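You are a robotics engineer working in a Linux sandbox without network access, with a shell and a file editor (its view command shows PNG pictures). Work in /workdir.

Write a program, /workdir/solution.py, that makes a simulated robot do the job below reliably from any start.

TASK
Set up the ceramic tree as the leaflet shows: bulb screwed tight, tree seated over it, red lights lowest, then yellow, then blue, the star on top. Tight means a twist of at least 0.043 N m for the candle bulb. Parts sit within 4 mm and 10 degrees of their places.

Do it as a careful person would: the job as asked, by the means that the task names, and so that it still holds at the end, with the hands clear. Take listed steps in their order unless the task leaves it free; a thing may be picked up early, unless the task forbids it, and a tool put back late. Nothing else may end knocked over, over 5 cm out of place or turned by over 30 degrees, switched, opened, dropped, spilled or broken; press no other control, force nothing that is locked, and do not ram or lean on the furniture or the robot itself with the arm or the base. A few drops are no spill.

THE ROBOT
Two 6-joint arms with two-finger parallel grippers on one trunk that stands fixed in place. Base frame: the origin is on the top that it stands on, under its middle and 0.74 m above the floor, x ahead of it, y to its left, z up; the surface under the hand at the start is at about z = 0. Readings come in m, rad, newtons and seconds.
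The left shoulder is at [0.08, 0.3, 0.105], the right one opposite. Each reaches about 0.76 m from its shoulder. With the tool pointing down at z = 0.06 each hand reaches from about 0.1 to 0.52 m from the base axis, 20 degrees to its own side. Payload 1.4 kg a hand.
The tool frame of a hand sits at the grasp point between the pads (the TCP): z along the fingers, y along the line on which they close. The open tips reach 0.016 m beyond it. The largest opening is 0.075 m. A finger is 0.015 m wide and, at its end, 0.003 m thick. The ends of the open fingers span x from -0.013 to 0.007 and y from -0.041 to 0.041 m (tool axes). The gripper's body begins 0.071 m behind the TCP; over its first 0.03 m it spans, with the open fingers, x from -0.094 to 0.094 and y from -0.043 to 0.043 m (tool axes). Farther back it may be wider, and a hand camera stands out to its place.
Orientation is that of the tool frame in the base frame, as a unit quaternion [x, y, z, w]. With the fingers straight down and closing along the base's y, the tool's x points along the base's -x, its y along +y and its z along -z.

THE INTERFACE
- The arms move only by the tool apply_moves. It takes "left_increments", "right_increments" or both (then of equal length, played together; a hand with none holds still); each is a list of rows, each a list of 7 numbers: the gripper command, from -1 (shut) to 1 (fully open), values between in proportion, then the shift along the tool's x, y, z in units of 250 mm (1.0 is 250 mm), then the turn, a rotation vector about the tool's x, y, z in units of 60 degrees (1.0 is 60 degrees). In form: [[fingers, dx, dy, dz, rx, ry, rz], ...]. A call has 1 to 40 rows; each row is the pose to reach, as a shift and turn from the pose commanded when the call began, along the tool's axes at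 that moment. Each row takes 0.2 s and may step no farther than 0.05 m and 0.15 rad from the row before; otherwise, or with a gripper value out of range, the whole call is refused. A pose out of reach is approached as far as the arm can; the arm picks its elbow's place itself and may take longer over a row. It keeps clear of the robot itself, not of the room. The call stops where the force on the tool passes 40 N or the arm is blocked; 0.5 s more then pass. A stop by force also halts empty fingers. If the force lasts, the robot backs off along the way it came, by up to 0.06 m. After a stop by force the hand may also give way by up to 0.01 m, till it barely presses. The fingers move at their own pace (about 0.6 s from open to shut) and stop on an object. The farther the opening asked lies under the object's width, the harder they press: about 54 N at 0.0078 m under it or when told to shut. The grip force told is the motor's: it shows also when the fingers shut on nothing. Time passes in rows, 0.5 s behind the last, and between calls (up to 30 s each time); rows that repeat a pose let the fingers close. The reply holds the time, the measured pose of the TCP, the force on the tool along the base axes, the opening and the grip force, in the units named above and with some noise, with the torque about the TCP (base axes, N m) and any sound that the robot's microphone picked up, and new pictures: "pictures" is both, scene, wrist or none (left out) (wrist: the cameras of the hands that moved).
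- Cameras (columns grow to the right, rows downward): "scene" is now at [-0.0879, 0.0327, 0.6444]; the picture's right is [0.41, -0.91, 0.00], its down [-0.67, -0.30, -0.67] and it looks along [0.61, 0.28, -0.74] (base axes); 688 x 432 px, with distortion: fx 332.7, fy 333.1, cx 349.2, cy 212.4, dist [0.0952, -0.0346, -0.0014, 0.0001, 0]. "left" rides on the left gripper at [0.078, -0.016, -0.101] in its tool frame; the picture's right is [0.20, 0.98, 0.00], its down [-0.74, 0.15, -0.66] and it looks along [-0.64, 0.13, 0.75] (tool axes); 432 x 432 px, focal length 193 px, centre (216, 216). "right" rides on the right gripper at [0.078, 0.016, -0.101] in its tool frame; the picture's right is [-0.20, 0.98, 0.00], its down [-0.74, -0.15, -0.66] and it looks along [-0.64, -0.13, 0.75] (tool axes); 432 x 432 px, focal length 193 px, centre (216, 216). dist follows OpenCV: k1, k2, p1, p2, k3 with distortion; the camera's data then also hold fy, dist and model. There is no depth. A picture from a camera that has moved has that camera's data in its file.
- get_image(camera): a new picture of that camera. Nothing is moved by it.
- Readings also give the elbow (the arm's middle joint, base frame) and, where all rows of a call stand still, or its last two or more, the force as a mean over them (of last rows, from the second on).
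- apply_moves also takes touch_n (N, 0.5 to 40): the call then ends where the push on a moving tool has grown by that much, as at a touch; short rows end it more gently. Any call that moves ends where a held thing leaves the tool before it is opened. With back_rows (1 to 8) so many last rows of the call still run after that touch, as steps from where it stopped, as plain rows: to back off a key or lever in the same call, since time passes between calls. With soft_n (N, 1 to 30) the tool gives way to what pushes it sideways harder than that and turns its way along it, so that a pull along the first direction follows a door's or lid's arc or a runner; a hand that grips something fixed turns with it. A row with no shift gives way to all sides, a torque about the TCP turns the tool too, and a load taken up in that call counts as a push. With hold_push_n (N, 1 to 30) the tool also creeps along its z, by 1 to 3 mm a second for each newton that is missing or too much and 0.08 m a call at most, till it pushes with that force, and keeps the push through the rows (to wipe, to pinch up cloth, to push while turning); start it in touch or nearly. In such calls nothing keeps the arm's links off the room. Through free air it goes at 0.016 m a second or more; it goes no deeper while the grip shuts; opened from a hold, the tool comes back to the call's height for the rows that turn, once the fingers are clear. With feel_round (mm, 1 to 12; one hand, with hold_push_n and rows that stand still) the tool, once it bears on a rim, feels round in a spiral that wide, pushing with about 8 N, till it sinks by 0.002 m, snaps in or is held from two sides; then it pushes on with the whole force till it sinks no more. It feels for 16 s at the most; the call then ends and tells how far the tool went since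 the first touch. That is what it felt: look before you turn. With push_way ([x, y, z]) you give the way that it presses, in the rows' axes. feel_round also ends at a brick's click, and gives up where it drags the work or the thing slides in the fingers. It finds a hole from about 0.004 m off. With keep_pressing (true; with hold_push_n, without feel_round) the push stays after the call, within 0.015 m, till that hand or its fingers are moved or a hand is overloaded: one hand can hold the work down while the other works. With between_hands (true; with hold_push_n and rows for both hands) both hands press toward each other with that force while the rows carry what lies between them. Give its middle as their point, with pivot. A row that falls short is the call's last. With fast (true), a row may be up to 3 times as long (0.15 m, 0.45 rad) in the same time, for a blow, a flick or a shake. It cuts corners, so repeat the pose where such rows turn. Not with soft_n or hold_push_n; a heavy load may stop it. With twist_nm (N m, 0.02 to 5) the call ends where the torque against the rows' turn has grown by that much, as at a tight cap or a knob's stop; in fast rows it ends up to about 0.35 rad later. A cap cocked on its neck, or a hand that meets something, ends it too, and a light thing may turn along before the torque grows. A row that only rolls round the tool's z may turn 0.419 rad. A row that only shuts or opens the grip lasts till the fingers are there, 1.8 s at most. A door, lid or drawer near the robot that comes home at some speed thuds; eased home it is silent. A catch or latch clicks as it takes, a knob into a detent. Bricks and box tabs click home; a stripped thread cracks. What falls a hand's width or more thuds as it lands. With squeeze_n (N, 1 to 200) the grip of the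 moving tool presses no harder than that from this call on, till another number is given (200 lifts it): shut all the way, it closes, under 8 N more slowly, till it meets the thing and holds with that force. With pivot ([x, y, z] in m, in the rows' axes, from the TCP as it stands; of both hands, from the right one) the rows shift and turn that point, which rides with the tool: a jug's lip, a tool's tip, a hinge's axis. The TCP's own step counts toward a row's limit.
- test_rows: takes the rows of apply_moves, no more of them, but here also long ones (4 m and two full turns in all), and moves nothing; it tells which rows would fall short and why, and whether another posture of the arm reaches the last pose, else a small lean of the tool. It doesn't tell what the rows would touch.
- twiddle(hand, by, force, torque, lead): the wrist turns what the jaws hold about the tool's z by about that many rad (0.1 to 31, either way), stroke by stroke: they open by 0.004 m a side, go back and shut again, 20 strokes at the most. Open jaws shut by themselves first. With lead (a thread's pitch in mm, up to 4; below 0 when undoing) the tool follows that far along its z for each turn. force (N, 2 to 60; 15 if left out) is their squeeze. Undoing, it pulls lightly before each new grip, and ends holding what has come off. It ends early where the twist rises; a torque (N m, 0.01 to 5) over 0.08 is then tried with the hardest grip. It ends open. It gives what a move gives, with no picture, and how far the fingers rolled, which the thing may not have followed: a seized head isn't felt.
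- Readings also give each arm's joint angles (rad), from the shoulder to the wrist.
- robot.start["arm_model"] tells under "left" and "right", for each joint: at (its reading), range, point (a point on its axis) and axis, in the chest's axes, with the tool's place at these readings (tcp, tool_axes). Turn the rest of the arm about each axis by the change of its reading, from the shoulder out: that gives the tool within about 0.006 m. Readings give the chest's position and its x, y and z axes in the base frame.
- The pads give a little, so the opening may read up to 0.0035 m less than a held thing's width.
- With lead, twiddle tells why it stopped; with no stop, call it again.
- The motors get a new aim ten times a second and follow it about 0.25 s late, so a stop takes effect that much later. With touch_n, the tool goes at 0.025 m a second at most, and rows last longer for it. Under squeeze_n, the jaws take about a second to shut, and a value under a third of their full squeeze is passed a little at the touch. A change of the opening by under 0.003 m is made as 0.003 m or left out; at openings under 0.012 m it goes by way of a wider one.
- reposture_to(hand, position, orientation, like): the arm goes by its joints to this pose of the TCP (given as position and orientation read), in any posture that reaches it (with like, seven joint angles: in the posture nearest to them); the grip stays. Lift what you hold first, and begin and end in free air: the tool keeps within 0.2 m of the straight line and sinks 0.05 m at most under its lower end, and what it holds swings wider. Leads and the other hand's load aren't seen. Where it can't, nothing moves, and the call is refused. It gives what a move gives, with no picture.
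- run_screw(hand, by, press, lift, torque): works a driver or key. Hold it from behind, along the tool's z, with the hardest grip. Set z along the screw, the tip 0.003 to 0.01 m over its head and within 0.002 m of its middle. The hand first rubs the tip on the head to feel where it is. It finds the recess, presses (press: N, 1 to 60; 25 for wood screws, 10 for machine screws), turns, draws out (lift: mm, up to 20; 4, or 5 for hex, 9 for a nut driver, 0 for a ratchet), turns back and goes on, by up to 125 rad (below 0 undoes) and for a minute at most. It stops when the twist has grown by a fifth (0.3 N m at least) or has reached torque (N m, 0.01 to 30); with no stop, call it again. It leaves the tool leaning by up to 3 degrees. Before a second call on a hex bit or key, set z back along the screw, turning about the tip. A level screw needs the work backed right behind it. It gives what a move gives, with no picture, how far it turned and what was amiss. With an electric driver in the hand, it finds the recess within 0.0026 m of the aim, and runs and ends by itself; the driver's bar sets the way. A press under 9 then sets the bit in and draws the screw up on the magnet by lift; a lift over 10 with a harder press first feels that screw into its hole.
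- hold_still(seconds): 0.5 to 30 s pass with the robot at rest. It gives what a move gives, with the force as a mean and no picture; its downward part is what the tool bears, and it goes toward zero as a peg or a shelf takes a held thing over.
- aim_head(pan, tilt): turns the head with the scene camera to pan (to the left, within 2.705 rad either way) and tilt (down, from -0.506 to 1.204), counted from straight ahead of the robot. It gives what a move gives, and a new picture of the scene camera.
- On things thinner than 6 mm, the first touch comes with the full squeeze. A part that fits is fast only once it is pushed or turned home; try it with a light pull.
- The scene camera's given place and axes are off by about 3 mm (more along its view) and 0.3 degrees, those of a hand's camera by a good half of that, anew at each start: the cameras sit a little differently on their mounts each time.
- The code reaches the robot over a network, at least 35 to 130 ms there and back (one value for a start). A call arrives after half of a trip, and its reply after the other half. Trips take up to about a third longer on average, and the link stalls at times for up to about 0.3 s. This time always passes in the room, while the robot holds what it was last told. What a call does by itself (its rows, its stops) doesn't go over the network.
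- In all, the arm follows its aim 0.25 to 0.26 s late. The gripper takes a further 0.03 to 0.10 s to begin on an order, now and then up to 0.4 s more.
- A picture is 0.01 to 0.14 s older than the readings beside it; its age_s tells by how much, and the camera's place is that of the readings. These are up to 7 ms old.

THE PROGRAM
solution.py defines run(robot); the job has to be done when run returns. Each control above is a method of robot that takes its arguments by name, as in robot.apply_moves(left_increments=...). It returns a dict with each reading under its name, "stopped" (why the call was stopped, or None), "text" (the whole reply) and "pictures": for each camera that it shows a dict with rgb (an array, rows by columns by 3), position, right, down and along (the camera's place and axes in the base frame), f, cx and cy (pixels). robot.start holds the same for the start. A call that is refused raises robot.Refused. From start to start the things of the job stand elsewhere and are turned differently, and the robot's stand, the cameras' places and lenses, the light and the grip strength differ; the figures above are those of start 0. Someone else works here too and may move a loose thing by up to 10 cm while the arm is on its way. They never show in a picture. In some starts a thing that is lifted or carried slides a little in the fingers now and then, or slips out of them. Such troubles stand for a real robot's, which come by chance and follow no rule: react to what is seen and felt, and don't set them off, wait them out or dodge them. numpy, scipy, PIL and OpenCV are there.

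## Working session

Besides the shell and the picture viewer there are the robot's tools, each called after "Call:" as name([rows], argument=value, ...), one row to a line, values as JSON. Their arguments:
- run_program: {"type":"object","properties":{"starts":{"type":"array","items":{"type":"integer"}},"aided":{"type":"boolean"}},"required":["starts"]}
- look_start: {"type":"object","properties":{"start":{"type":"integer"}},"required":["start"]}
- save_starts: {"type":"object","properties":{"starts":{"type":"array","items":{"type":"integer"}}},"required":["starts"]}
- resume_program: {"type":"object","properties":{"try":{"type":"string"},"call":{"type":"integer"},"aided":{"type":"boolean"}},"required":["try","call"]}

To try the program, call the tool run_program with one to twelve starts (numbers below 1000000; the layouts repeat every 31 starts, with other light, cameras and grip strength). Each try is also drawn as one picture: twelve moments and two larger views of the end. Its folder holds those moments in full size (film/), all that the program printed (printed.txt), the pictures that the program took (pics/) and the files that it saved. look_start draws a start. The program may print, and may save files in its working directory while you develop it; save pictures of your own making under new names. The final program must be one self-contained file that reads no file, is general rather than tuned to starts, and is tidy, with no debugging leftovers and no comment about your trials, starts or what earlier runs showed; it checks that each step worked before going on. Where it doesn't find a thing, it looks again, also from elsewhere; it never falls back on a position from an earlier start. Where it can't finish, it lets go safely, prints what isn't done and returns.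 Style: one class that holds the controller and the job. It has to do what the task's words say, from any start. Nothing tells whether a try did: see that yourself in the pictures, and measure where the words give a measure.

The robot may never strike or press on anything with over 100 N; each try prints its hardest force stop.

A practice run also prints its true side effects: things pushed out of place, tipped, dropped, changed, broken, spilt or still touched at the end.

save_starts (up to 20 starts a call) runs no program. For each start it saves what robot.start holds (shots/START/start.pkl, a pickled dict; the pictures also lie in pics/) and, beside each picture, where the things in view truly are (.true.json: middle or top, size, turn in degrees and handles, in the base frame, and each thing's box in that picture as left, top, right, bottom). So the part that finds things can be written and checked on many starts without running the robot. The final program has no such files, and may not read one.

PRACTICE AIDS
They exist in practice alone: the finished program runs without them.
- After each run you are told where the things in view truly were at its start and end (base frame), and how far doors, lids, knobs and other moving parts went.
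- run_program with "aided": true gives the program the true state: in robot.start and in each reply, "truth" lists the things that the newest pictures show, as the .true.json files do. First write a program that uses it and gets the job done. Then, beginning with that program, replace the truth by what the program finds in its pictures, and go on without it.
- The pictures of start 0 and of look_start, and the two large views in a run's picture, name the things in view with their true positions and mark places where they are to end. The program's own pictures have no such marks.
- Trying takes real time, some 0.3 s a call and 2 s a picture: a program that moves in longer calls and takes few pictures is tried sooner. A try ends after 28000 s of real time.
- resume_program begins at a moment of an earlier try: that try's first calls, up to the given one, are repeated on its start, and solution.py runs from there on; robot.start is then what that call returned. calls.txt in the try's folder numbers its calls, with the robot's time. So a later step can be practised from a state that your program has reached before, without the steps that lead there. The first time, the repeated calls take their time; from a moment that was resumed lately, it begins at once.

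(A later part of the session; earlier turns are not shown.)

```bash
cd /workdir; cat src/g_job.py
```

```text
    # ------------------------------------------------------------ the steps

    def room(self, points, name):
        """How far the foot or the tree would stay from all else, standing at these points."""
        gaps = distances(points * [1, 1, 0], self.obstacles([name, *self.riders(name)]))
        radius = 0.068 if name == 'foot' else 0.08
        return np.minimum(gaps, TABLE_LEFT + 0.02 - points[..., 1]) - radius

    def barred(self):
        """Whether the leaflet stands across the place where the arm works."""
        return distances(WORKPLACE, self.obstacles(KIND)) < 0.07

    def at_leaflet(self, side, gap, depth=0.0):
        """The tool pose with its fingers beside the leaflet's left (-1) or right (1) edge."""
        T = self.place('leaflet')
        point = apply(T, (side * (0.217 + gap), depth - 0.005, 0.135))
        return aim(point, yaw_of(T) + 90 * DEG, 35 * DEG)

    def track_leaflet(self):
        self.loosen('leaflet', ON_TABLE + PROPPED_UP)
        if not self.seek(self.picture('scene'), 'leaflet'):
            raise RuntimeError('the leaflet is not found')

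    def shove_leaflet(self, side, glide, goal):
        """Pushes the leaflet by one of its edges until its middle is abreast of a point."""
        way, T = unit((goal - self.spot('leaflet')) * [1, 1, 0]), self.at_leaflet(side, 0)
        for depth in (-0.06, 0):
            glide(self.at_leaflet(side, 0.025, depth))
        while (distance := min((goal - self.spot('leaflet')) @ way, 0.05)) > 8 * MM:
            if level_distance(T[:3, 3], self.at_leaflet(side, 0)[:3, 3]) > 0.045:
                raise RuntimeError('the leaflet does not slide as it should')
            T = shifted(T, distance * way)
            glide(T)
            self.local['leaflet'] = shifted(self.local['leaflet'], distance * way)
            self.track_leaflet()
        glide(shifted(T, -0.03 * way - 0.05 * T[:3, 2]))

    def clear_leaflet(self):
        """Slides the leaflet to the right, after nudging its left end back from the board."""
        self.homes.setdefault('leaflet', self.place('leaflet'))
        self.glide_right(RIGHT_TUCKED)
        self.opening = 0
        self.travel(self.joints_for(self.at_leaflet(-1, -0.03, -0.06)))
        for depth in (0, -0.04):
            self.glide(self.at_leaflet(-1, -0.03, depth), 0.005)
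        self.track_leaflet()
        start, way = self.spot('leaflet'), heading(yaw_of(self.place('leaflet')) + 5 * DEG)
        self.shove_leaflet(-1, self.glide, start + way * (LEAFLET_ASIDE - start[1]) / way[1])
        self.opening = FULL_OPENING
        self.survey()

    def return_leaflet(self):
        """Slides the leaflet back to its place, with the right hand."""
        home = self.homes['leaflet'][:3, 3]
        self.shove_leaflet(1, self.glide_right, home)
        self.glide_right(RIGHT_TUCKED)
        self.track_leaflet()
        if level_distance(self.spot('leaflet'), home) > 0.045:
            raise RuntimeError('the leaflet is not back in its place')
        del self.homes['leaflet']

    def fetch_foot(self):
        """Slides the foot by its socket to where the hand can work all round it."""
        start = self.spot('foot')
        spots = start + np.mgrid[-20:6, -10:31, :1].reshape(3, -1).T * 0.01
        spots = spots[self.room(spots, 'foot') > 0.02]
        costs = [abs(reach_of(p) - 0.47) + 0.1 * level_distance(p, start) for p in spots]
        least = min(self.room(start, 'foot') - 2 * MM, 0.008)
        routes = ([(start + goal) / 2 + bend * np.cross(unit(goal - start + 1e-9), UP), goal]
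                  for goal in spots[np.argsort(costs)] for bend in (0, 0.02, -0.02, 0.04, 0.06))
        route = next((route for route in routes if self.room(
            np.linspace([start, route[0]], route, 10), 'foot').min() > least), None)
        if route and reach_of(route[-1]) < reach_of(start) - 0.015:
            rating, grasp = self.choose(around(start + 0.058 * UP, (48, 42, 36, 30)), 0.045,
                                        ['foot'])
            if rating < 0:
                raise RuntimeError('the hand cannot get at the foot')
            self.close_in('foot', grasp, 0.045)
            self.shut('foot')
            self.drag('foot', route)
        if reach_of(self.spot('foot')) > 0.56:
            raise RuntimeError('the foot is still too far away')

    def cup_grasps(self, colour, height, pitches):
        """The grasps of a ring of the tree's cups that are within reach, each with a cost.

        Square and steep ones cost less; so does a bent elbow, as the stretched arm sways.
        """
        tree, balls = self.place('tree'), hand_balls(0.03)
        obstacles = self.obstacles(['tree', *self.riders('tree')])
        for cup, turn, pitch in itertools.product(CUPS[colour], range(-20, 21, 10), pitches):
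            out = tree[:3, :3] @ unit(cup[:3, 3] * [1, 1, 0])
            azimuth = outward(tree[:3, 3]) + turn * DEG
            askew = abs(wrap(bearing(-out) - azimuth))
            offset = out + height * UP - (7 + 4 * askew) * heading(azimuth)
            grasp = aim((tree @ cup)[:3, 3] + offset * MM, azimuth, pitch * DEG)
            if askew < 50 * DEG and self.rate(grasp, balls, obstacles) > 0:
                stretch = max(0.9 - self.joints_for(grasp)[2], 0)
                yield 20 * askew + abs(turn) / 5 - pitch / 2 + 150 * stretch ** 2, grasp

    def fetch_tree(self):
        """Slides the tree by one of its upper cups to where its neck is within reach."""
        for _ in range(4):
            start = self.spot('tree')
            if reach_of(start) < 0.695:
                return
            options, least = [], min(self.room(start, 'tree') - 2 * MM, 0.005)
            balls, obstacles = hand_balls(0.03), self.obstacles(['tree'])
            grasps = self.cup_grasps(BLUE, 5, (20, 14, 8, 2, -4))
            for (cost, grasp), slant in itertools.product(grasps, range(-72, 25, 24)):
                way = outward(start) + slant * DEG
                cost += 0.2 * abs(slant)
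                for shift in np.arange(-0.02, -0.2, -0.02)[:, None] * heading(way):
                    room, reach = self.room(start + shift, 'tree'), reach_of(start + shift)
                    if room < least or self.rate(shifted(grasp, shift), balls, obstacles) < 3:
                        break
                    cost += 4 * max(5 - room / MM, 0)
                    options.append((cost + max(reach, 0.68) / MM, grasp, start + shift))
                    if reach < 0.68:
                        break
            if not options:
                break
            _, grasp, goal = min(options, key=lambda option: option[0])
            self.close_in('tree', grasp, 0.03)
            self.shut('cup')
            self.drag('tree', [goal])
        raise RuntimeError('the tree is still too far away')

    def make_way(self):
        """Slides the finished tree by one of its lowest cups to behind the leaflet's place."""
        home, start = self.homes['leaflet'], self.spot('tree')
        back = heading(yaw_of(home) + math.pi / 2)
        distance = 0.2 - (start - home[:3, 3]) @ back
        if distance > 0.01:
            _, grasp = min(self.cup_grasps(RED, 11, (40, 34)), key=lambda option: option[0])
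            self.close_in('tree', grasp, 0.03)
            self.shut('cup')
            self.drag('tree', [start + distance * back])

    def pick(self, name, grasp):
        """Draws a part out of the hole in which it stands."""
        host = self.parent[name]
        self.close_in(name, grasp, OPENING[KIND[name]])
        self.shut(name, 15 if name == 'bulb' else 45)
        self.loosen(name, self.in_grip(name, spread(0.2, 0.4, 0.2, 1.5, 0.5, 1.5)))
        self.glance(host, name)
        self.attach(name, 'tool')
        self.loosen(name, self.in_grip(name, spread(0.2, 0.2, 0.2, 1, 0.7, 1)))
        self.glide(shifted(self.place('tool'), 0.02 * UP), 0.003)
        self.glide(shifted(self.place('tool'), 0.04 * UP))
        self.check_grip(name)
        self.glance(host, name)

    def holding(self, name, like, point):
        """The tool's pose, much like the given one, that holds a thing upright at a point."""
        T = upright(like @ self.local[name])
        return pose(T[:3, :3], point) @ inv(self.local[name])

    def plan_holding(self, name, host, seat, turns=range(-85, 86, 5)):
        """The best way to hold the part in the hand into a seat: its rating and the tool's pose."""
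        point = (self.place(host) @ seat)[:3, 3]
        poses = [self.holding(name, T, point) for T in around(point, [50], turns=turns)]
        return self.choose(poses, GRIP_WIDTH[KIND[name]] + 7 * MM)

    def insert(self, name, host, seat, like):
        """Lowers the held part into a hole of its host, until its tip is well inside.

        It aims a little short, as the wrist gives way forward but hardly backward.
        """
        along = heading(bearing(like[:3, 2]))

        def mouth(nudge):
            return (self.place(host) @ seat)[:3, 3] + (CUP_DEPTH * UP + nudge * along) * MM

        def goal(height, nudge):
            return self.holding(name, like, mouth(nudge) + height * MM * UP)

        def sunk():
            return (mouth(0) - self.spot(name))[2] / MM

        def look():
            self.check_grip(name)
            self.loosen(name, self.in_grip(name, spread(0.1, 0.05, 0.1, 0.2, 0.3, 0.2)))
            self.look(host, name)

        def hover(height, nudge, tolerance):
            for _ in range(3):
                self.settle(goal(height, nudge), 0.7 * tolerance * MM)
                look()
                if level_distance(self.spot(name), mouth(nudge)) < tolerance * MM:
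                    return

        self.travel(self.joints_for(goal(24, 0)), host)
        hover(14, -1, 3)
        for nudge in (-0.8, -2.3, 0.7, -3.8, 2.2, 4):
            hover(3, nudge, 0.8)
            self.free_bias = self.bias
            for depth, enough in ((5.5, 3), (10.5, 6)):
                self.glide(goal(-depth, nudge), 2 * MM, free=False)
                if sunk() < enough:
                    self.press(-2 * UP)
                if sunk() < 3:
                    break
            look()
            if sunk() > 5.5 and level_distance(self.spot(name), mouth(0)) < 6 * MM:
                return
            self.glide(shifted(self.place('tool'), (sunk() + 6) * MM * UP), 3 * MM)
        raise RuntimeError(f'the {name} does not go in')

    def plan_screwing(self):
        """The pitch at which the hand swings farthest about the bulb, and that swing's ends."""
        point = self.spot('foot') + 0.076 * UP
        return max(((pitch, *self.span(point, pitch * DEG, 0.036, ['foot', 'bulb']))
                    for pitch in (58, 54, 50, 46)),
                   key=lambda plan: (plan[2] - plan[1]) / DEG + 3 * plan[0])

    def set_bulb(self):
        """Takes the bulb from the board and sets it into the socket."""
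        if self.parent['bulb'] != 'tool':
            self.fetch_foot()
            self.fetch_tree()
            grasps = around(self.spot('bulb') + 0.032 * UP, self.plan_screwing()[:1])
            self.pick('bulb', self.choose(grasps, OPENING[GLASS], ['bulb'])[1])
        seat = shifted(BULB_SEAT, 3.5 * MM * UP)
        self.insert('bulb', 'foot', seat, self.plan_holding('bulb', 'foot', seat)[1])
        self.assume('bulb', 'foot', shifted(BULB_SEAT, BULB_THREAD * UP), IN_HOLE)

    def screw_bulb(self):
        """Swings the hand round the bulb, stroke by stroke, until it is down and resists."""
        pitch, low, high = self.plan_screwing()

        def grasp(azimuth, push=0.0):
            return aim(self.spot('bulb') + (0.032 - push) * UP, azimuth, pitch * DEG)

        def down():
            return self.local['bulb'][2, 3] < BULB_SEAT[2, 3] + 1.2 * MM

        def tight():
            return down() and len(twists) > 2 and np.mean(twists[-3:]) > TIGHT_READING

        twists, squeeze = [], 15
        if self.opening:
            self.close_in('foot', grasp(high), 0.036, (0.035, 0))
        for _ in range(20):
            if self.opening:
                self.settle(grasp(high), MM)
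                self.shut('bulb', squeeze)
            for azimuth in np.linspace(bearing(self.place('tool')[:3, 2]), low, 5)[1:]:
                self.glide(grasp(azimuth, 2 * MM), free=False)
                twists.append(self.reply['left_torque'][2])
                if tight():
                    break
            self.let_go(0.036)
            self.loosen('foot', spread(1, 1, 0, 0, 0, 12 if max(twists) > TIGHT_READING else 2))
            self.loosen('bulb', spread(0, 0, 1, 0, 0, 0))
            self.settle(grasp(high), 2 * MM)
            self.look('foot', 'bulb')
            if tight():
                self.seats['bulb'] = BULB_SEAT
                self.back_off(0.06)
                self.glance('foot')
                return
            if down():
                squeeze = min(squeeze + 3, 27)
        raise RuntimeError('the bulb does not get tight')

    def detour(self, start):
        """The shift of the middle of the tree's way to the foot that clears the leaflet."""
        way, parts = self.spot('foot') - start, np.linspace(0.2, 0.8, 4)[:, None]
        line, leaflet = start + way * parts + 0.11 * UP, self.obstacles(KIND)
        bends = np.outer((0, 0.02, -0.02, 0.04, -0.04), np.cross(unit(way + 1e-9), UP))
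        return max(bends, key=lambda bend: min(
            distances(line + bend * np.sin(math.pi * parts), leaflet).min(), 0.095))

    def grip_tree(self):
        """Grips the tree by its neck, so that it can be carried to the foot, and bears it."""
        self.fetch_tree()
        start, end = self.spot('tree'), self.spot('foot')
        turn = wrap(yaw_of(self.place('foot')) - yaw_of(self.place('tree')), 90 * DEG)
        balls, obstacles = hand_balls(0.045), self.obstacles(['tree'])
        options = []
        for pitch, side in itertools.product((20, 15, 10), range(-30, 31, 5)):
            azimuth = outward(start) + side * DEG
            poses = [aim(start + (end - start) * part + (0.174 + height) * UP,
                         azimuth + turn * part, pitch * DEG)
                     for part, height in ((0, 0), (0.3, 0.11), (1, 0.11))]
            rating = min(self.rate(T, balls, obstacles, 0.02) for T in poses)
            options.append((rating + 0.2 * pitch - 0.05 * abs(side), poses[0]))
        self.close_in('tree', max(options, key=lambda option: option[0])[1], 0.045)
        self.shut('tree')
        self.attach('tree', 'tool')
        self.load = TREE_WEIGHT * UP
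        self.follow([self.q] * 8, free=False)
        self.loosen('play', spread(2, 1, 2, 0.5, 0.5, 0.5))

    def seat_tree(self):
        """Lowers the tree over the bulb, and turns it to and fro till it sinks onto the foot."""
        if self.parent['tree'] != 'tool':
            self.grip_tree()
        start = self.spot('tree') * [1, 1, 0]
        turn = wrap(yaw_of(self.place('foot')) - yaw_of(self.place('tree')), 90 * DEG)
        bend = self.detour(start)

        def goal(part, height, wiggle=0):
            tree, foot = self.place('tree'), self.place('foot')
            yaw = yaw_of(foot) - turn * (1 - part)
            yaw = yaw_of(tree) + wrap(yaw - yaw_of(tree), 90 * DEG) + wiggle * DEG
            point = start + (foot[:3, 3] - start) * part + bend * math.sin(math.pi * part)
            return pose(rz(yaw), point + height * UP) @ inv(self.local['tree'])

        def look():
            self.check_grip('tree')
            self.loosen('tree', self.in_grip('tree', spread(0.5, 0.2, 0.5, 0.5, 2, 0.5)))
            self.glance('tree')
            view = self.picture('scene')
            if self.see(view, 'foot') is False:
                self.seek(view, 'foot')
            self.see(view, 'tree')

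        def seated():
            return self.spot('tree')[2] < TREE_SEAT[2, 3] + 3.5 * MM

        stages = [(1, 0.05), (1, 0.045)]
        if level_distance(start, self.spot('foot')) > 0.012 or self.spot('tree')[2] > 0.07:
            stages[:0] = (0.3, 0.11), (0.65, 0.11), (1, 0.11), (1, 0.105), (1, 0.07)
        if self.spot('tree')[2] < 0.02:
            stages[:0] = (0, 0.02), (0.1, 0.06)
        self.load = TREE_WEIGHT * UP
        for part, height in stages:
            self.settle(goal(part, height), (1 if part == 1 else 4) * MM)
            look()
        self.glide(goal(1, 0.022), 3 * MM, free=False)
        self.load = np.zeros(3)
        for wiggle in (0, 5, -5, 10, -10, 18, -18, 30, -30, 0):
            self.glide(goal(1, 0.022, wiggle), 3 * MM, free=False)
            look()
            if seated():
                break
        self.let_go(0.05)
        self.attach('tree', None)
        self.loosen('tree', spread(2, 2, 3, 1, 1, 2))
        self.loosen('foot', spread(2, 2, 0, 0, 0, 2))
        self.back_off()
        self.look('tree')
        self.travel(PARKED)
        for camera in ('scene', 'left'):
            self.glance('tree', 'foot', camera=camera)
        if not seated() or level_distance(self.spot('tree'), self.spot('foot')) > 6 * MM:
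            raise RuntimeError('the tree does not sit on its foot')
        self.seats['tree'], self.homes['tree'] = TREE_SEAT, self.spot('tree')
        self.assume('foot', 'tree', inv(TREE_SEAT), IN_HOLE)

    def turn_tree(self, angle):
        """Turns the tree, with its foot, on the table by one swing of the hand about its neck."""
        neck = self.spot('tree') + 0.176 * UP
        first, last = self.span(neck, 25 * DEG, 0.045, ['tree'])[::1 if angle > 0 else -1]
        self.close_in('tree', aim(neck, first, 25 * DEG), 0.045, (0.035, 0))
        self.shut('tree')
        start, neck = yaw_of(self.place('tree')), self.spot('tool')
        homeward = (self.homes['tree'] - self.spot('tree')).clip(-6 * MM, 6 * MM) * [1, 1, 0]
        for azimuth in np.linspace(first, last, 5)[1:]:
            neck = neck + homeward / 4
            self.glide(aim(neck, azimuth, 25 * DEG))
            self.local['tree'] = self.local['tree'] @ pose(rz(0.15 * (last - first)))
            self.loosen('tree', spread(3, 3, 0.3, 0.5, 0.5, 6))
            self.look('tree')
            if abs(wrap(yaw_of(self.place('tree')) - start)) > abs(angle) - 8 * DEG:
                break
        self.let_go(0.045)
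        self.back_off()
        self.stand('tree')

    def free_cups(self, colour):
        return [cup for cup in CUPS[colour]
                if not any(np.array_equal(cup, seat) for seat in self.seats.values())]

    def plan_light(self, colour):
        """The light and grasp that leave the hand most room, also at a cup, and their rating."""
        waiting = [name for name in PARTS[colour] if name not in self.seats]
        waiting = [name for name in waiting if self.parent[name] == 'tree'] or waiting
        cups = [(self.place('tree') @ cup)[:3, 3] + 0.029 * UP for cup in self.free_cups(colour)]
        plans = []
        for pitch in (54, 50, 46, 42):
            limit = max(self.choose(around(cup, [pitch], 2 * MM), 0.018)[0] for cup in cups)
            for name in waiting:
                grasps = around(self.spot(name) + 0.028 * UP, [pitch], 2 * MM)
                rating, grasp = self.choose(grasps, OPENING[colour], [name])
                if self.parent[name] == 'tree':
                    limit = rating
                plans.append((min(rating, limit) + 0.01 * rating, name, grasp))
        return max(plans, key=lambda plan: plan[0])

    def pick_light(self, colour):
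        """Turns the tree until an empty cup is within reach, and takes a light for it."""
        for _ in range(4):
            rating, name, grasp = self.plan_light(colour)
            if rating > min(self.setbacks, 2):
                self.pick(name, grasp)
                return
            tree = self.place('tree')
            angles = np.array([wrap(bearing(-tree[:3, :3] @ cup[:3, 3]) - outward(tree[:3, 3]))
                               for cup in self.free_cups(colour)])
            limit = (55 if colour == RED else 80) * DEG
            if np.abs(angles).max() < limit + 10 * DEG:
                limit = 0
            self.turn_tree(min((-side * ((side * angles % (2 * math.pi)).max() - limit)
                                for side in (-1, 1)), key=abs))
        raise RuntimeError('no empty cup comes within reach')

    def set_light(self, colour):
        """Sets one more light of this colour into its ring of cups."""
        if not self.riders('tool'):
            self.pick_light(colour)
        name = self.riders('tool')[0]
        rating, like, cup = max(((*self.plan_holding(name, 'tree', cup), cup)
                                 for cup in self.free_cups(colour)), key=lambda plan: plan[0])
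        self.set_part(name, cup, rating, like)

    def set_part(self, name, seat, rating, like):
        """Sets the held part into the tree, or back into the board if its grip won't do."""
        if rating < -2:
            self.put_back(name)
            raise RuntimeError(f'the {name} needs a new grip')
        self.insert(name, 'tree', seat, like)
        self.leave(name, 'tree', seat)
        self.seats[name] = seat

    def put_back(self, name):
        self.insert(name, 'board', HOLES[name], self.plan_holding(name, 'board', HOLES[name])[1])
        self.leave(name, 'board', HOLES[name])

    def straighten(self, name):
        """Takes out a light that leans in the board and sets it back upright."""
        T = self.place(name)
        grasps = around(T[:3, 3] + 0.029 * UP, range(46, 71, 4), 2 * MM)
        self.pick(name, self.choose(T @ inv(upright(T)) @ grasps, OPENING[KIND[name]], [name])[1])
        self.put_back(name)

    def leave(self, name, host, seat):
        """Lets a part drop home in its hole, and sees that it has."""
        yaw = yaw_of(inv(self.place(host)) @ self.place(name))
        self.let_go(max(GRIP_WIDTH[KIND[name]] + 7 * MM, 0.018))
        self.assume(name, host, seat @ pose(rz(yaw)), spread(0.4, 0.4, 2, 2.5, 2.5, 4))
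        self.back_off(0.05 if name == 'star' else 0.035)
        if not all(self.glance(host, name)):
            self.back_off(0.035)
            self.look(host, name)
        if self.local[name][2, 3] > seat[2, 3] + 3 * MM:
            raise RuntimeError(f'the {name} has not dropped home')

    def set_star(self):
        """Takes the star by its faces and sets it on top, in line with two yellow lights."""
        top = self.spot('tree') + 0.213 * UP
        line = wrap(yaw_of(self.place('tree')) - outward(top), math.pi / 2) / DEG
        if self.parent['star'] != 'tool':
            middle = self.spot('star') + 0.036 * UP
            face = wrap(yaw_of(self.place('star')) - outward(middle), math.pi) / DEG
            plans = []
            for pitch, askew in itertools.product((42, 38, 34, 30), range(-30, 31, 10)):
                one, grasp = self.choose(around(middle, [pitch], turns=[face + askew]),
                                         OPENING[ORANGE], ['star'])
                two, _ = self.choose(around(top, [pitch], turns=[line]), 0.02, ['star'])
                plans.append((min(one, two) - 0.1 * abs(askew), grasp))
            self.pick('star', max(plans, key=lambda plan: plan[0])[1])
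        plan = self.plan_holding('star', 'tree', STAR_SEAT, [line - 90, line, line + 90])
        self.set_part('star', STAR_SEAT, *plan)

    # ------------------------------------------------------------ the whole job

    def undone(self):
        return ([name for name in ORDER if name not in self.seats]
                + ['last look'] * (not self.inspected) + ['leaflet'] * ('leaflet' in self.homes))

    def inspect(self):
        """Looks with the hand clear, through both cameras, whether all parts are still on."""
        self.travel(PARKED)
        views = [self.picture(camera) for camera in ('scene', 'left')]
        if not any([self.see(view, 'tree') for view in views]):
            raise RuntimeError('the tree is not seen where it should be')
        for name in ORDER[2:]:
            shown = [self.shows(view, name) for view in views]
            if False in shown and True not in shown:
                del self.seats[name], self.parent[name]
        self.inspected = all(name in self.seats for name in ORDER)

    def advance(self):
        """Does the next step of the job."""
        name = self.undone()[0]
        lost = [part for part in HOLES if part not in self.parent]
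        if lost:
            raise RuntimeError(f'the {lost[0]} is lost')
        if name == 'bulb' and self.barred():
            self.clear_leaflet()
        elif name == 'bulb':
            if self.parent[name] != 'foot':
                self.set_bulb()
            self.screw_bulb()
        elif name == 'tree':
            self.seat_tree()
        elif name == 'star':
            self.set_star()
        elif name == 'last look':
            if 'leaflet' in self.homes:
                self.make_way()
            self.inspect()
        elif name == 'leaflet':
            self.return_leaflet()
        else:
            self.set_light(KIND[name])

    def recover(self):
        """Frees the hand after a setback and finds out anew where things are."""
        for name in self.riders('tool'):
            if self.opening or self.reply['left_grip_width'] < 3 * MM:
                del self.parent[name]
            elif name == 'tree':
                return
            elif self.joints_for(lifted := shifted(self.place('tool'), 0.015 * UP)) is not None:
                self.glide(lifted, 0.003)
        if not self.opening and not self.riders('tool'):
            self.let_go(self.reply['left_grip_width'] + 0.012)
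        self.load, self.bias = np.zeros(3), np.zeros(6)
        self.back_off()
        self.seek(self.picture('scene'), 'tree')
        self.survey()
        if self.setbacks % 2 == 0:
            for name in self.riders('tool'):
                self.put_back(name)
        for name in [] if self.riders('tool') else self.riders('board'):
            if KIND[name] in CUPS and tilt_of(self.local[name]) > 9 * DEG:
                self.straighten(name)

    def wind_up(self):
        """Puts down what is still in the hand and takes the arm out of the way."""
        for _ in range(2):
            for name in HOLES.keys() & self.riders('tool'):
                with contextlib.suppress(RuntimeError):
                    self.put_back(name)
        for name in self.riders('tool'):
            with contextlib.suppress(RuntimeError):
                self.lower(self.spot(name)[2])
        with contextlib.suppress(RuntimeError):
            if not self.opening:
                self.let_go(self.reply['left_grip_width'] + 0.02)
                self.back_off()
            self.travel(PARKED)

    def work(self):
        """Goes through the job, trying a step again after a setback."""
        prepare = self.survey
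        while self.undone() and self.setbacks < MOST_SETBACKS:
            try:
                if prepare:
                    prepare()
                self.advance()
                prepare, self.setbacks = None, 0
            except (RuntimeError, ValueError) as setback:
                print(f'Setback: {setback}.')
                prepare = self.recover
                self.setbacks += 1
        if self.undone():
            self.wind_up()
            print(f"Not done: {', '.join(self.undone())}.")
        else:
            print('The tree is set up.')


def run(robot):
    job = TreeJob(robot)
    job.find_camera()
    job.work()
```

```bash
cd /workdir; cat src/f_motion.py
```

```text
    # ------------------------------------------------------------ moving the arm

    def joints_for(self, T, margin=0.0):
        """The readings at which the tool truly has this pose; None if it is out of reach."""
        q = self.q
        for _ in range(3):
            q = solve(T @ inv(self.place('tool', q)) @ forward(q), -0.05)
            if q is None:
                return None
        return q if joint_room(q) >= margin else None

    def drive(self, commands, **options):
        """Sends joint commands to the arm as rows."""
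        corners = np.clip([self.command, *commands], *JOINT_RANGE.T)
        commands = joint_path(corners, 0.03) + [corners[-1]]
        for first in range(0, len(commands), 40):
            start, batch = forward(self.command), commands[first:first + 40]
            rows = [np.r_[2 * self.opening / FULL_OPENING - 1,
                          between(start, forward(q)) / ROW_UNITS].tolist() for q in batch]
            self.call('apply_moves', left_increments=rows, **options)
            self.command = batch[-1]
            if self.reply['stopped']:
                self.bias = np.zeros(6)
            if reason := hindrance(self.reply):
                self.command = self.q + self.bias
                raise RuntimeError(f'the arm stopped: {reason}')

    def glide_right(self, T):
        """Moves the right hand, shut, along a straight line."""
        steps = np.linspace(0, between(self.right_command, T) / ROW_UNITS, 21)[1:]
        self.call('apply_moves', right_increments=[[-1, *row] for row in steps.tolist()])
        self.right_command = T
        if reason := hindrance(self.reply):
            self.right_command = right_pose(self.reply)
            raise RuntimeError(f'the right arm stopped: {reason}')

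    def follow(self, path, free=True):
        """Leads the joints along a path, commanding beyond it by what the soft joints give.

        In free air, part of what is missing at the end is added to the commands that follow.
        Gives the distance by which the tool misses the path's end.
        """
        self.renew_play(1 - math.exp(-np.abs(np.diff([self.q, *path], axis=0)).sum() / 0.8))
        J = jacobian(path[-1])
        lead = self.bias + self.load @ J / JOINT_STIFFNESS
        self.drive(path + np.linspace(self.command - self.q, lead, len(path) + 1)[1:])
        missing = path[-1] - self.q
        distance = np.linalg.norm(J @ missing)
        if free:
            self.bias = (self.bias + 0.6 * missing / max(1, distance / 0.01)).clip(-0.12, 0.12)
        return distance

    def glide(self, T, pace=0.01, free=True):
        """Moves the tool along a straight line."""
        here = self.place('tool')
        change = between(here, T)
        count = 4 + int(max(np.linalg.norm(change[:3]), 0.15 * np.linalg.norm(change[3:])) / pace)
        path = [self.joints_for(here @ twist(change * (i + 1) / count)) for i in range(count)]
        if path[-1] is None:
            raise RuntimeError('a pose is out of reach')
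        self.follow([q for q in path if q is not None], free)

    def press(self, force):
        """Leans on what the tool touches with a light force."""
        self.load = self.load + force
        self.follow([self.q] * 4, free=False)
        self.load = self.load - force

    def lower(self, distance):
        """Lowers the tool by up to a distance, until what it holds comes to rest."""
        start = self.place('tool')
        for depth in np.linspace(0, distance, 2 + int(abs(distance) / 0.01)):
            self.glide(shifted(start, -depth * UP), free=False)
            if self.spot('tool')[2] > start[2, 3] - depth + 0.012:
                return

    def miss(self, T):
        return np.linalg.norm((self.spot('tool') - T[:3, 3]) * [1, 1, 0.5])

    def settle(self, T, tolerance):
        """Glides to a pose until the tool is there or something holds it back."""
        for count in range(7):
            self.glide(T)
            if self.miss(T) < tolerance or count and self.miss(T) > 8 * MM:
                return

    def obstacles(self, ignored=()):
        """The pillars of the right arm and the things that stand about, and the leaflet's pose."""
        ignored = ['leaflet', *ignored, *self.riders('tool')]
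        stack = [moved(self.place(name), np.array(PILLARS[KIND[name]]) * MM)
                 for name in self.things() if name not in ignored]
        leaflet = self.place('leaflet') if 'leaflet' in self.parent else pose(p=-UP)
        ends = ARM_BASE * [1, -1, 1], apply(self.right_command, (-0.05, 0, 0))
        right_arm = [(x, y, 0.5, 0.075) for x, y, _ in np.linspace(*ends, 8)]
        return np.vstack([right_arm, *stack]), leaflet

    def balls(self):
        """Balls that fill the hand and the part in it."""
        held = [moved(self.local[name], np.array([(0, 0, 3, 3), (0, 0, 16, 7)]) * MM)
                for name in self.riders('tool')]
        return np.vstack([hand_balls(max(self.reply['left_grip_width'], self.opening)), *held])

    def gap(self, q, balls, obstacles):
        """The clearance of the hand and the wrist at these joint angles."""
        frames = self.chain('tool', q)
        balls = np.vstack([moved(frames['tool'], balls), moved(frames[4], WRIST_MOTOR)])
        return (np.minimum(distances(balls[:, :3], obstacles), balls[:, 2]) - balls[:, 3]).min()

    def route_to(self, goal):
        """The shortest of some raised paths to the joint angles that keeps clear of the things."""
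        if goal is None:
            raise RuntimeError('a pose is out of reach')
        balls, obstacles = self.balls(), self.obstacles()
        lifts = [np.array([0, -shoulder, elbow, 0, 0, 0]) for shoulder, elbow
                 in ((0, 0), (0.1, 0), (0.25, 0.25), (0.3, 0.1), (0.55, 0.35), (0.65, 0.15))]
        best = -1, None
        for one, two in sorted(itertools.product(lifts, lifts), key=lambda v: -v[0][1] - v[1][1]):
            corners = np.clip([self.q, self.q + one, goal + two, goal], *JOINT_RANGE.T)
            corners = corners[[True, one.any(), two.any(), True]]
            path = [self.q, *joint_path(corners, 5 * MM)]
            gaps = np.array([self.gap(q, balls, obstacles) for q in path])
            points = np.array([forward(q)[:3, 3] for q in path])
            wanted = np.minimum(*(gaps[i] + 0.2 * np.linalg.norm(points - points[i], axis=1)
                                  for i in (0, -1))).clip(None, 0.025)
            best = max(best, ((gaps - wanted).min(), corners), key=lambda option: option[0])
            if best[0] > -2 * MM:
                break
        path = joint_path(best[1], 0.025)
        return joint_path([self.q, path[0]], 0.01) + path[1:]

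    def travel(self, goal, toward=None):
        """Moves through free air to the joint angles.

        The tree is tall enough to be hit if it has been moved, so the last stretch toward it goes
        in short legs, with a look if the hand is pushed aside or the tree stands without its foot.
        """
        path = self.route_to(goal)
        if toward != 'tree':
            self.follow(path)
            return
        place, first = self.spot('tree'), max(len(path) - 4, 1)
        for end in range(first, len(path) + 1):
            pushed = self.follow(path[:end] if end == first else [path[end - 1]] * 2) > 8 * MM
            if pushed or end == first or 'tree' not in self.seats:
                if False in self.glance('tree') or level_distance(self.spot('tree'), place) > 0.012:
                    self.follow(path[:end][:-4:-1])
                    raise RuntimeError('the tree has moved')

    def rate(self, T, balls, obstacles, hover=0.05):
        """How well the hand gets to a pose, as a clearance in mm; below 0 it doesn't."""
        rating = 8
        for U in (T, withdrawn(T, hover)):
            q = self.joints_for(U)
            if q is None:
                return -99
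            rating = min(rating, self.gap(q, balls, obstacles) / MM + 1,
                         (joint_room(q) - 0.06) * 60)
        return rating

    def choose(self, poses, opening, ignored=()):
        """The one of some tool poses that leaves the hand most room: its rating and the pose.

        Steep and straight poses are preferred; after setbacks, other good ones get their turn.
        """
        balls = np.vstack([hand_balls(opening), hand_balls(opening / 2)])
        obstacles, options = self.obstacles(ignored), []
        for T in poses:
            rating = self.rate(T, balls, obstacles)
            turn = abs(wrap(bearing(T[:3, 2]) - outward(T[:3, 3])))
            change = (rating > 3) * self.setbacks * self.chance.random()
            options.append((rating - 1.2 * turn - 7 * T[2, 2] + 2 * change, rating, T))
        return max(options, key=lambda option: option[0])[1:]

    def span(self, point, pitch, opening, ignored):
        """The lowest and highest azimuth between which the hand can swing about a point."""
        balls, obstacles = hand_balls(opening), self.obstacles(ignored)

        def free(azimuth):
            return self.rate(aim(point, azimuth, pitch), balls, obstacles, 0.035) > 2

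        return [[outward(point), *itertools.takewhile(
            free, outward(point) + side * np.arange(0, 61, 5) * DEG)][-1] for side in (-1, 1)]

    def close_in(self, name, grasp, opening, stops=(0.05, 0.02, 0)):
        """Brings the open hand to a grasp, which moves with the thing as the pictures show it."""
        self.opening = opening
        host, start = self.parent[name] or name, self.place(name)
        grasp = inv(self.place(host)) @ grasp
        self.travel(self.joints_for(withdrawn(self.place(host) @ grasp, stops[0])), host)
        for distance in stops:
            tolerance = 0.8 * MM + distance / 12
            for _ in range(3):
                self.settle(withdrawn(self.place(host) @ grasp, distance), tolerance)
                self.look(host, also={name} - {host})
                change = inv(start) @ self.place(name)
                if np.linalg.norm(change[:2, 3]) > 0.025 or tilt_of(change) > 10 * DEG:
                    raise RuntimeError(f'the {name} has moved or leans')
                if self.miss(withdrawn(self.place(host) @ grasp, distance)) < 2 * tolerance:
                    break

    def shut(self, name, squeeze=200):
        """Shuts the fingers and checks that they stop at the thing's width."""
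        self.opening, self.free_bias = 0, self.bias
        self.drive([self.command] * 3, squeeze_n=squeeze)
        self.check_grip(name)

    def check_grip(self, name):
        if abs(self.reply['left_grip_width'] - GRIP_WIDTH[KIND.get(name, name)]) > 3.5 * MM:
            raise RuntimeError(f'the {name} is not in the grip')

    def let_go(self, opening):
        """Takes all push out of the arm, then opens the fingers."""
        self.load, self.bias = np.zeros(3), self.free_bias
        self.follow([self.q] * 3, free=False)
        self.opening = opening
        self.drive([self.command] * 3)

    def back_off(self, distance=0.05):
        for part in (1, 0.7, 0.4):
            T = withdrawn(self.place('tool'), distance * part)
            if self.joints_for(T) is not None:
                return self.glide(T, 0.006)

    def drag(self, name, route):
        """Slides the gripped thing over the table along a route."""
        grip = self.place('tool')
        height = grip[2, 3] - self.spot(name)[2] + self.footing(name)[2, 3]
        turn = -outward(grip[:3, 3])
        for goal in route:
            for _ in range(10):
                way = (goal - self.spot(name)) * [1, 1, 0]
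                if np.linalg.norm(way) < 7 * MM:
                    break
                before = self.spot('tool')
                point = before + unit(way) * min(np.linalg.norm(way), 0.04)
                point[2] = height
                self.load = 1.5 * unit(way) + UP
                self.glide(pose(rz(turn + outward(point)) @ grip[:3, :3], point), 0.005)
                shift = (self.spot('tool') - before) * [1, 1, 0]
                self.local[name] = shifted(self.local[name], shift)
                self.loosen(name, spread(4, 4, 0.3, 0.5, 0.5, 6))
                self.look(name)
        self.let_go(self.reply['left_grip_width'] + 0.02)
        self.back_off()
        self.stand(name)

    def stand(self, name):
        """Looks at a thing that has been let go and stands on the table."""
        T = self.place(name)
        T = pose(rz(yaw_of(T)), T[:3, 3] * [1, 1, 0])
        self.assume(name, None, T @ self.footing(name), ON_TABLE)
        self.look(name)
```

```bash
cd /workdir; cat src/a_geom.py src/c_shapes.py
```

```text
"""Sets up the ceramic tree: bulb, tree, red, yellow and blue lights, star.

The left arm does the work; the right one only slides the leaflet back where that had to be moved.
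The things are found by fitting meshes to the edges in the pictures; a Kalman filter turns these
fits into the places of the things and into the errors of the arm's own readings. Lengths are in
metres, except for the shapes, which are in millimetres.
"""
import contextlib
import itertools
import math
from types import SimpleNamespace

import cv2
import numpy as np
from scipy.spatial.transform import Rotation

MM = 0.001
DEG = math.pi / 180
UP = np.array([0.0, 0.0, 1.0])


# ---------------------------------------------------------------- poses

def unit(v):
    return np.asarray(v, float) / np.linalg.norm(v)


def rot(v):
    return cv2.Rodrigues(np.array(v, float).reshape(3, 1))[0]


def rotvec(R):
    return Rotation.from_matrix(R).as_rotvec()


def rx(a):
    c, s = math.cos(a), math.sin(a)
    return np.array([[1, 0, 0], [0, c, -s], [0, s, c]])


def ry(a):
    c, s = math.cos(a), math.sin(a)
    return np.array([[c, 0, s], [0, 1, 0], [-s, 0, c]])


def rz(a):
    c, s = math.cos(a), math.sin(a)
    return np.array([[c, -s, 0], [s, c, 0], [0, 0, 1]])


def pose(R=np.eye(3), p=(0, 0, 0)):
    T = np.eye(4)
    T[:3, :3], T[:3, 3] = R, p
    return T


def inv(T):
    return pose(T[:3, :3].T, -T[:3, :3].T @ T[:3, 3])


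def apply(T, points):
    return np.asarray(points, float) @ T[:3, :3].T + T[:3, 3]


def shifted(T, shift):
    return pose(T[:3, :3], T[:3, 3] + shift)


def twist(v):
    """The pose given by a shift v[:3] and a turn v[3:]."""
    return pose(rot(v[3:]), v[:3])


def between(A, B):
    """The shift and turn, in the axes of A, that lead from A to B."""
    D = inv(A) @ B
    return np.r_[D[:3, 3], rotvec(D[:3, :3])]


def adjoint(T):
    """Carries a small shift and turn from the frame T over to the frame in which T is given."""
    R = T[:3, :3]
    return np.block([[R, np.cross(T[:3, 3], R.T).T], [np.zeros((3, 3)), R]])


def upright(T):
    """The pose turned by the least angle that sets its z straight up."""
    axis = np.cross(T[:3, 2], UP)
    return pose(rot(axis * tilt_of(T) / max(np.linalg.norm(axis), 1e-9)) @ T[:3, :3], T[:3, 3])


def wrap(a, period=2 * math.pi):
    return (a + period / 2) % period - period / 2


def heading(a):
    return np.array([math.cos(a), math.sin(a), 0.0])


def bearing(v):
    return math.atan2(v[1], v[0])


def yaw_of(T):
    return bearing(T[:3, 0])


def tilt_of(T):
    return math.acos(np.clip(T[2, 2], -1, 1))


def level_distance(a, b):
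    return math.hypot(a[0] - b[0], a[1] - b[1])


def spread(*sigmas):
    """Covariance of a pose from three shifts in mm and three turns in degrees."""
    return np.diag((np.array(sigmas) * np.repeat([MM, DEG], 3)) ** 2)


# ---------------------------------------------------------------- the left arm

ARM_BASE = np.array([0.06, 0.3, 0.105])
LINKS = np.array([[0.02, 0, 0], [0, 0, 0.264], [0.245, 0, 0.06], [0.074, 0, 0]])
WRIST_TO_TCP = np.array([0.044, 0, 0.1663])
LEVEL_TOOL = ry(math.pi / 2)
JOINT_RANGE = np.array([[-2.583, 3.019], [-1.536, 2.059], [0.3, 3.054],
                        [-1.536, 1.536], [0.035, 3.107], [-2.059, 2.059]])
JOINT_STIFFNESS = np.array([80, 80, 80, 10, 10, 10])
ROW_UNITS = np.repeat([0.25, 60 * DEG], 3)
FULL_OPENING = 0.075


def aim(point, azimuth, pitch):
    """Tool pose with level jaws that points along the azimuth and down by the pitch."""
    return pose(rz(azimuth) @ ry(pitch) @ LEVEL_TOOL, point)


def link_steps(q):
    """The six links, each at its joint, and the tool, each in the frame of the one before."""
    turns = ry(q[1]), ry(q[2] - math.pi / 2), ry(q[3]), rz(q[4] - math.pi / 2)
    return [pose(rz(-q[0]), ARM_BASE), *map(pose, turns, LINKS), pose(rx(-q[5]) @ LEVEL_TOOL),
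            pose(p=WRIST_TO_TCP)]


def link_frames(q):
    return list(itertools.accumulate(link_steps(q), np.matmul))


def forward(q):
    return link_frames(q)[-1]


def solve(T, margin=0.0):
    """Joint angles for a tool pose; None if it is out of reach or within margin of a limit."""
    wrist = T[:3, 3] - T[:3, :3] @ WRIST_TO_TCP - ARM_BASE
    yaw = bearing(wrist)
    R = rz(-yaw) @ T[:3, :3]
    side = math.asin(min(1, max(-1, R[1, 2])))
    pitch = math.atan2(-R[2, 2], R[0, 2])
    roll = rz(-side) @ ry(-pitch) @ R @ LEVEL_TOOL.T
    out = math.hypot(*wrist[:2]) - LINKS[0, 0] - LINKS[3, 0] * math.cos(pitch)
    high = wrist[2] + LINKS[3, 0] * math.sin(pitch)
    upper, fore = LINKS[1, 2], math.hypot(LINKS[2, 0], LINKS[2, 2])
    cosine = (out ** 2 + high ** 2 - upper ** 2 - fore ** 2) / (2 * upper * fore)
    if abs(cosine) >= 1:
        return None
    bend = math.acos(cosine)
    shoulder = math.atan2(out, high) - math.atan2(fore * math.sin(bend), upper + fore * cosine)
    elbow = bend + math.atan2(LINKS[2, 2], LINKS[2, 0])
    q = np.array([-yaw, shoulder, elbow, pitch - shoulder - elbow + math.pi / 2,
                  side + math.pi / 2, -math.atan2(roll[2, 1], roll[1, 1])])
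    return q if joint_room(q) >= margin else None


def joint_room(q):
    return min((q - JOINT_RANGE[:, 0]).min(), (JOINT_RANGE[:, 1] - q).min())


def jacobian(q):
    """How the TCP moves with each joint."""
    frames = np.array(link_frames(q))
    axes = [-frames[0, :3, 2], *frames[1:4, :3, 1], frames[4, :3, 2], -frames[5, :3, 2]]
    return np.cross(axes, frames[6, :3, 3] - frames[:6, :3, 3]).T


def joint_path(corners, pace):
    """Joint angles along straight lines between the corners, about a pace of the tool apart."""
    path = []
    for a, b in zip(corners, corners[1:]):
        tools = [forward(q) for q in np.linspace(a, b, 5)]
        steps = np.array([between(A, B) for A, B in zip(tools, tools[1:])])
        length = 4 * (np.linalg.norm(steps.reshape(4, 2, 3), axis=2) * [1, 0.25]).max()
        path += list(np.linspace(a, b, 2 + int(length / pace))[1:])
    return path


def right_pose(reply):
    """The pose of the right tool, as it is read."""
    return pose(Rotation.from_quat(reply['right_orientation']).as_matrix(), reply['right_position'])


def hindrance(reply):
    """Why the rows of a move were not played to their end; None if they were."""
    short = (line for line in reply['text'].splitlines() if 'hand out of reach' in line)
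    return reply['stopped'] or next(short, None)


def withdrawn(T, distance):
    """A tool pose drawn up and a little back."""
    return shifted(T, distance * (0.9 * UP - 0.4 * heading(bearing(T[:3, 2]))))


def reach_of(point):
    return level_distance(point, ARM_BASE)


def outward(point):
    """The azimuth in which the arm stretches to reach the point."""
    return bearing(point - ARM_BASE)


def around(point, pitches, short=0.0, turns=range(-85, 86, 5)):
    """Tool poses that stop just short of a point, at pitches and turns from outward in degrees."""
    return [aim(point - short * heading(azimuth), azimuth, pitch * DEG)
            for pitch in pitches for azimuth in outward(point) + np.array(turns) * DEG]


# Rim radius and height, top radius and height, depth and rise of the notches between the lobes,
# height and lean of the snow patches.
TIERS = ((73.1, 0.3, 38.9, 48, 5.8, -0.1, 7.2, 3.0),
         (57.7, 44.8, 27.8, 92, 2.4, 1.3, 7.1, 2.4),
         (42.6, 87.8, 12.1, 135, 1.7, 2.0, 6.2, 2.1),
         (30.1, 125.0, 11.0, 154, 10.0, 15.0, 4.6, 2.6))
NECK_TOP = 186.6
CUP_DEPTH = 9.5
# Distance from the axis, height of a seated light's tip, and angle of the first of the four cups.
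CUP_RINGS = {RED: (75, 12, 45), YELLOW: (60, 57, 0), BLUE: (45, 100, 45)}
CUPS = {colour: [pose(p=(heading((first + 90 * i) * DEG) * r + UP * z) * MM) for i in range(4)]
        for colour, (r, z, first) in CUP_RINGS.items()}
STAR_SEAT = pose(p=UP * 0.177)
TREE_SEAT = pose(p=UP * 0.028)
BULB_SEAT = pose(p=UP * 0.042)
BULB_THREAD = 0.006
BOARD_TOP = 16
BOARD_HOLES = {RED: [(-85, -40), (-45, 0), (-5, 40), (35, -40)],
               YELLOW: [(-85, 40), (-45, -40), (-5, 0), (35, 40)],
               BLUE: [(-85, 0), (-45, 40), (-5, -40), (35, 0)],
               GLASS: [(80, -30)], ORANGE: [(80, 35)]}
STEM = [(0, 0), (1.7, 0), (2.2, 1.4), (2.4, 10)]


def tier_mesh(index):
    radius, z, top_radius, top, notch, rise, patch, lean = TIERS[index]
    steps = np.array([-0.5, -0.177, 0, 0.177])
    a = (np.arange(16)[:, None] + steps + index / 2).ravel() * math.pi / 8
    dip = np.tile(1 - np.cos(steps * math.pi), 16)
    rim, low = radius - notch * dip, z + rise * dip
    colour = np.full((3, 64), GREEN)
    colour[1] = np.tile([GREEN, WHITE, WHITE, GREEN], 16)
    rings = (radius / 2, z + 5), (rim, low), (rim - lean, low + patch), (top_radius, top)
    return loft([np.c_[r * np.cos(a), r * np.sin(a), h + 0 * a] for r, h in rings], colour)


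def holed(wall, top, sides):
    """A green post with the hole for a stem in its top."""
    return lathe(wall + [(4.0, top), (2.6, top - 1.2), (2.9, top - 10), (0, top - 10)],
                 [GREEN] * (len(wall) + 1) + [HOLE] * 2, sides)


def tree_mesh():
    cup = holed([(0, -8), (3.1, -8), (7.7, -2.0), (7.6, 7.9), (5.5, CUP_DEPTH)], CUP_DEPTH, 12)
    neck = holed([(11.4, 152), (11.5, NECK_TOP - 1), (10.8, NECK_TOP)], NECK_TOP, 24)
    return joined([tier_mesh(i) for i in range(4)] + [neck]
                  + [placed(cup, T) for ring in CUPS.values() for T in ring])


def foot_mesh():
    side, rim, top = 20.7, 10.5, 52.5
    dome = lathe([(0, 5), (68.0, 5.7), (64.2, 15), (55.2, 24), (45.0, 28), (0, 28)], WHITE, 40)
    socket = lathe([(rim + 1, 39.05), (rim, 39.15), (rim, top), (6, top), (6, 43), (0, 43)],
                   [WHITE] + [DARK] * 4, 24)
    return joined([dome, block(-side, side, -side, side, 28, 39, WHITE, True), socket])


def board_mesh():
    def hole(radius):
        return lathe([(r, BOARD_TOP + 0.05) for r in (radius + 1.25, radius, 0)], [WOOD, HOLE], 10)

    return joined([block(-105, 105, -60, 60, 0, BOARD_TOP, WOOD, True)]
                  + [placed(hole(6.5 if colour == GLASS else 2.9), pose(p=(x * MM, y * MM, 0)))
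                     for colour, holes in BOARD_HOLES.items() for x, y in holes])


def light_mesh(colour):
    return lathe(STEM + [(5.0, 10.0), (5.8, 12), (6.1, 17), (5.8, 22), (4.2, 27), (1.6, 31.9),
                         (0, 33.7)], colour, 12)


def bulb_mesh():
    return lathe([(0, 0), (2.4, 0), (5.3, 2.0), (5.3, 11), (8.1, 12.7), (11.0, 19.9), (11.0, 24),
                  (10.7, 32), (8.1, 42), (2.1, 49.7), (0, 49.7)], [BRASS] * 3 + [GLASS] * 7)


def star_mesh():
    a = np.arange(10) * math.pi / 5 + math.pi / 2
    corners = np.tile([21.1, 10.2], 5)[:, None] * np.c_[np.cos(a), np.sin(a)]
    plate = loft([np.c_[corners * size, np.full(10, 3.1 * side)]
                  for size, side in ((0.001, -1.12), (1, -1), (1, 1), (0.001, 1.12))], ORANGE)
    stem = lathe(STEM + [(5.7, 9.9), (5.8, 13), (4.7, 20), (1.6, 27)], ORANGE, 12)
    return joined([placed(plate, pose(rx(math.pi / 2), 35.9 * MM * UP)), stem])


def leaflet_mesh():
    """The leaflet's leaning plate with its darkest drawings, and the plate on which it stands."""
    def drawing(corners):
        ring = np.c_[corners, np.full(len(corners), 0.2)]
        return loft([ring, 0.001 * ring + 0.999 * ring.mean(0)], GREEN)

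    a = np.arange(16) * math.pi / 8
    plate = joined([block(-210, 210, 0, 303, -3, 0, WHITE),
                    drawing((96, 44) + 31 * np.c_[np.cos(a), np.sin(a)]),
                    drawing([(-129, 21), (-85, 21), (-107, 72)]),
                    drawing([(28, 203), (64, 203), (46, 246)])])
    return joined([placed(plate, pose(rx(60 * DEG), (0, -0.095, 0.003))),
                   block(-210, 210, -94, 96, 0, 3, WHITE)])


def finger_mesh(opening):
    y = opening / 2 / MM
    rings = np.array([[[back, y + inner, z], [5.8, y + inner, z], [5.8, y + outer, z],
                       [0.6 * back, y + 0.7 * outer + 0.3 * inner, z]]
                      for z, inner, outer, back in ((-49, 3.2, 23.06, -63.1),
                                                    (-11.4, 0.7, 7.45, -29), (15, 0, 2.66, -6.3))])
    rings = np.concatenate([rings, 0.01 * rings[-1:] + 0.99 * rings[-1].mean(0)])
    return joined([loft(rings, DARK), loft(rings[:, ::-1] * [1, -1, 1], DARK)])


def hand_mesh(opening):
    y = opening / 2 / MM
    return joined([finger_mesh(opening), block(-80, 8, y + 3, y + 26, -80, -45, DARK),
                   block(-80, 8, -y - 26, -y - 3, -80, -45, DARK),
                   block(-94, 14, -40, 40, -170, -68, DARK)])


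def arm_mesh(q):
    """The links and the hand camera, generously sized, to tell what they hide."""
    frames = link_frames(q)
    return joined([placed(block(-45, 45, -50, 50, -120, 310, DARK), frames[1]),
                   placed(block(-45, 285, -42, 42, 0, 100, DARK), frames[2]),
                   placed(block(-35, 120, -42, 42, -42, 75, DARK), frames[3]),
                   placed(block(0, 95, -32, 5, -135, -85, DARK), frames[6])])


MESHES = {'tree': tree_mesh(), 'foot': foot_mesh(), 'board': board_mesh(),
          'leaflet': leaflet_mesh(), GLASS: bulb_mesh(), ORANGE: star_mesh(),
          **{colour: light_mesh(colour) for colour in CUPS}}

# What the hand keeps clear of: upright pillars, each as x, y, top and radius.
PILLARS = {
    'tree': [(0, 0, z, r) for z, r in ((10, 73), (20, 65), (30, 57), (54, 58), (64, 52), (96, 44),
                                       (108, 36), (136, 30), (146, 23), (156, 15), (189, 11.5))]
    + [(*(T[:3, 3] / MM + UP * 10.5), 7.6) for ring in CUPS.values() for T in ring],
    'foot': [(0, 0, 17, 68), (0, 0, 29, 56), (0, 0, 40, 28), (0, 0, 54, 10.6)],
    'board': [(x, y, BOARD_TOP, 38) for x in (-78, -26, 26, 78) for y in (-31, 31)],
    GLASS: [(0, 0, 42, 11), (0, 0, 51, 6)],
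    ORANGE: [(x, 0, 58 if x == 0 else 45, 4) for x in (-17, -9, 0, 9, 17)],
    **{colour: [(0, 0, 34, 5.9)] for colour in CUPS}}
# The motor that stands out from the wrist, as a ball on the fifth link.
WRIST_MOTOR = np.array([[0, 0, 65, 45]]) * MM


def hand_balls(opening):
    """Balls (x, y, z, radius) in the tool's frame that fill the hand and its line of sight."""
    balls = []
    for z in (13.5, 8, 2, -5, -13, -22, -33, -46, -62):
        r = np.interp(z, (-49, -11.4, 15), (12, 3.7, 1.4))
        back = np.interp(z, (-71, -11.4, 15), (-85, -29, -6.3))
        balls += [(x, side * (opening / 2 / MM + r), z, r)
                  for x in np.linspace(back + r, 7 - r, 5) for side in (-1, 1)]
    balls += [(-77, side * (opening / 2 / MM + 10), -56, 10) for side in (-1, 1)]
    balls += [(x, y, -86, 17) for x in (-80, -54, -28, -2) for y in (-27, 0, 27)]
    balls += [(-44, 0, z, 36) for z in (-125, -166)]
    balls += [(25, -10, -118, 16), (52, -14, -115, 16), (82, -16, -108, 18)]
    balls += list(np.outer(np.linspace(0.15, 0.85, 12), (78, -16, -101, 0)))
    return np.array(balls) * MM


def distances(points, obstacles):
    """How far each point is from the nearest of the obstacles: pillars, and the leaflet's wedge."""
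    pillars, leaflet = obstacles
    x, y, z = np.split(apply(inv(leaflet), points), 3, -1)
    slope = np.maximum.reduce([0.5 * z - 0.866 * (y + 0.096), np.abs(y) - 0.096, z - 0.265])
    side = np.linalg.norm(points[..., None, :2] - pillars[:, :2], axis=-1) - pillars[:, 3]
    side = np.concatenate([side, np.abs(x) - 0.21], -1)
    above = np.concatenate([points[..., 2:] - pillars[:, 2], slope], -1)
    outside = (side > 0) & (above > 0)
    return np.where(outside, np.hypot(side, above), np.maximum(side, above)).min(-1)


def moved(T, balls):
    """Balls or pillars as they lie with their frame at the pose T."""
    return np.c_[apply(T, balls[:, :3]), balls[:, 3]]
```

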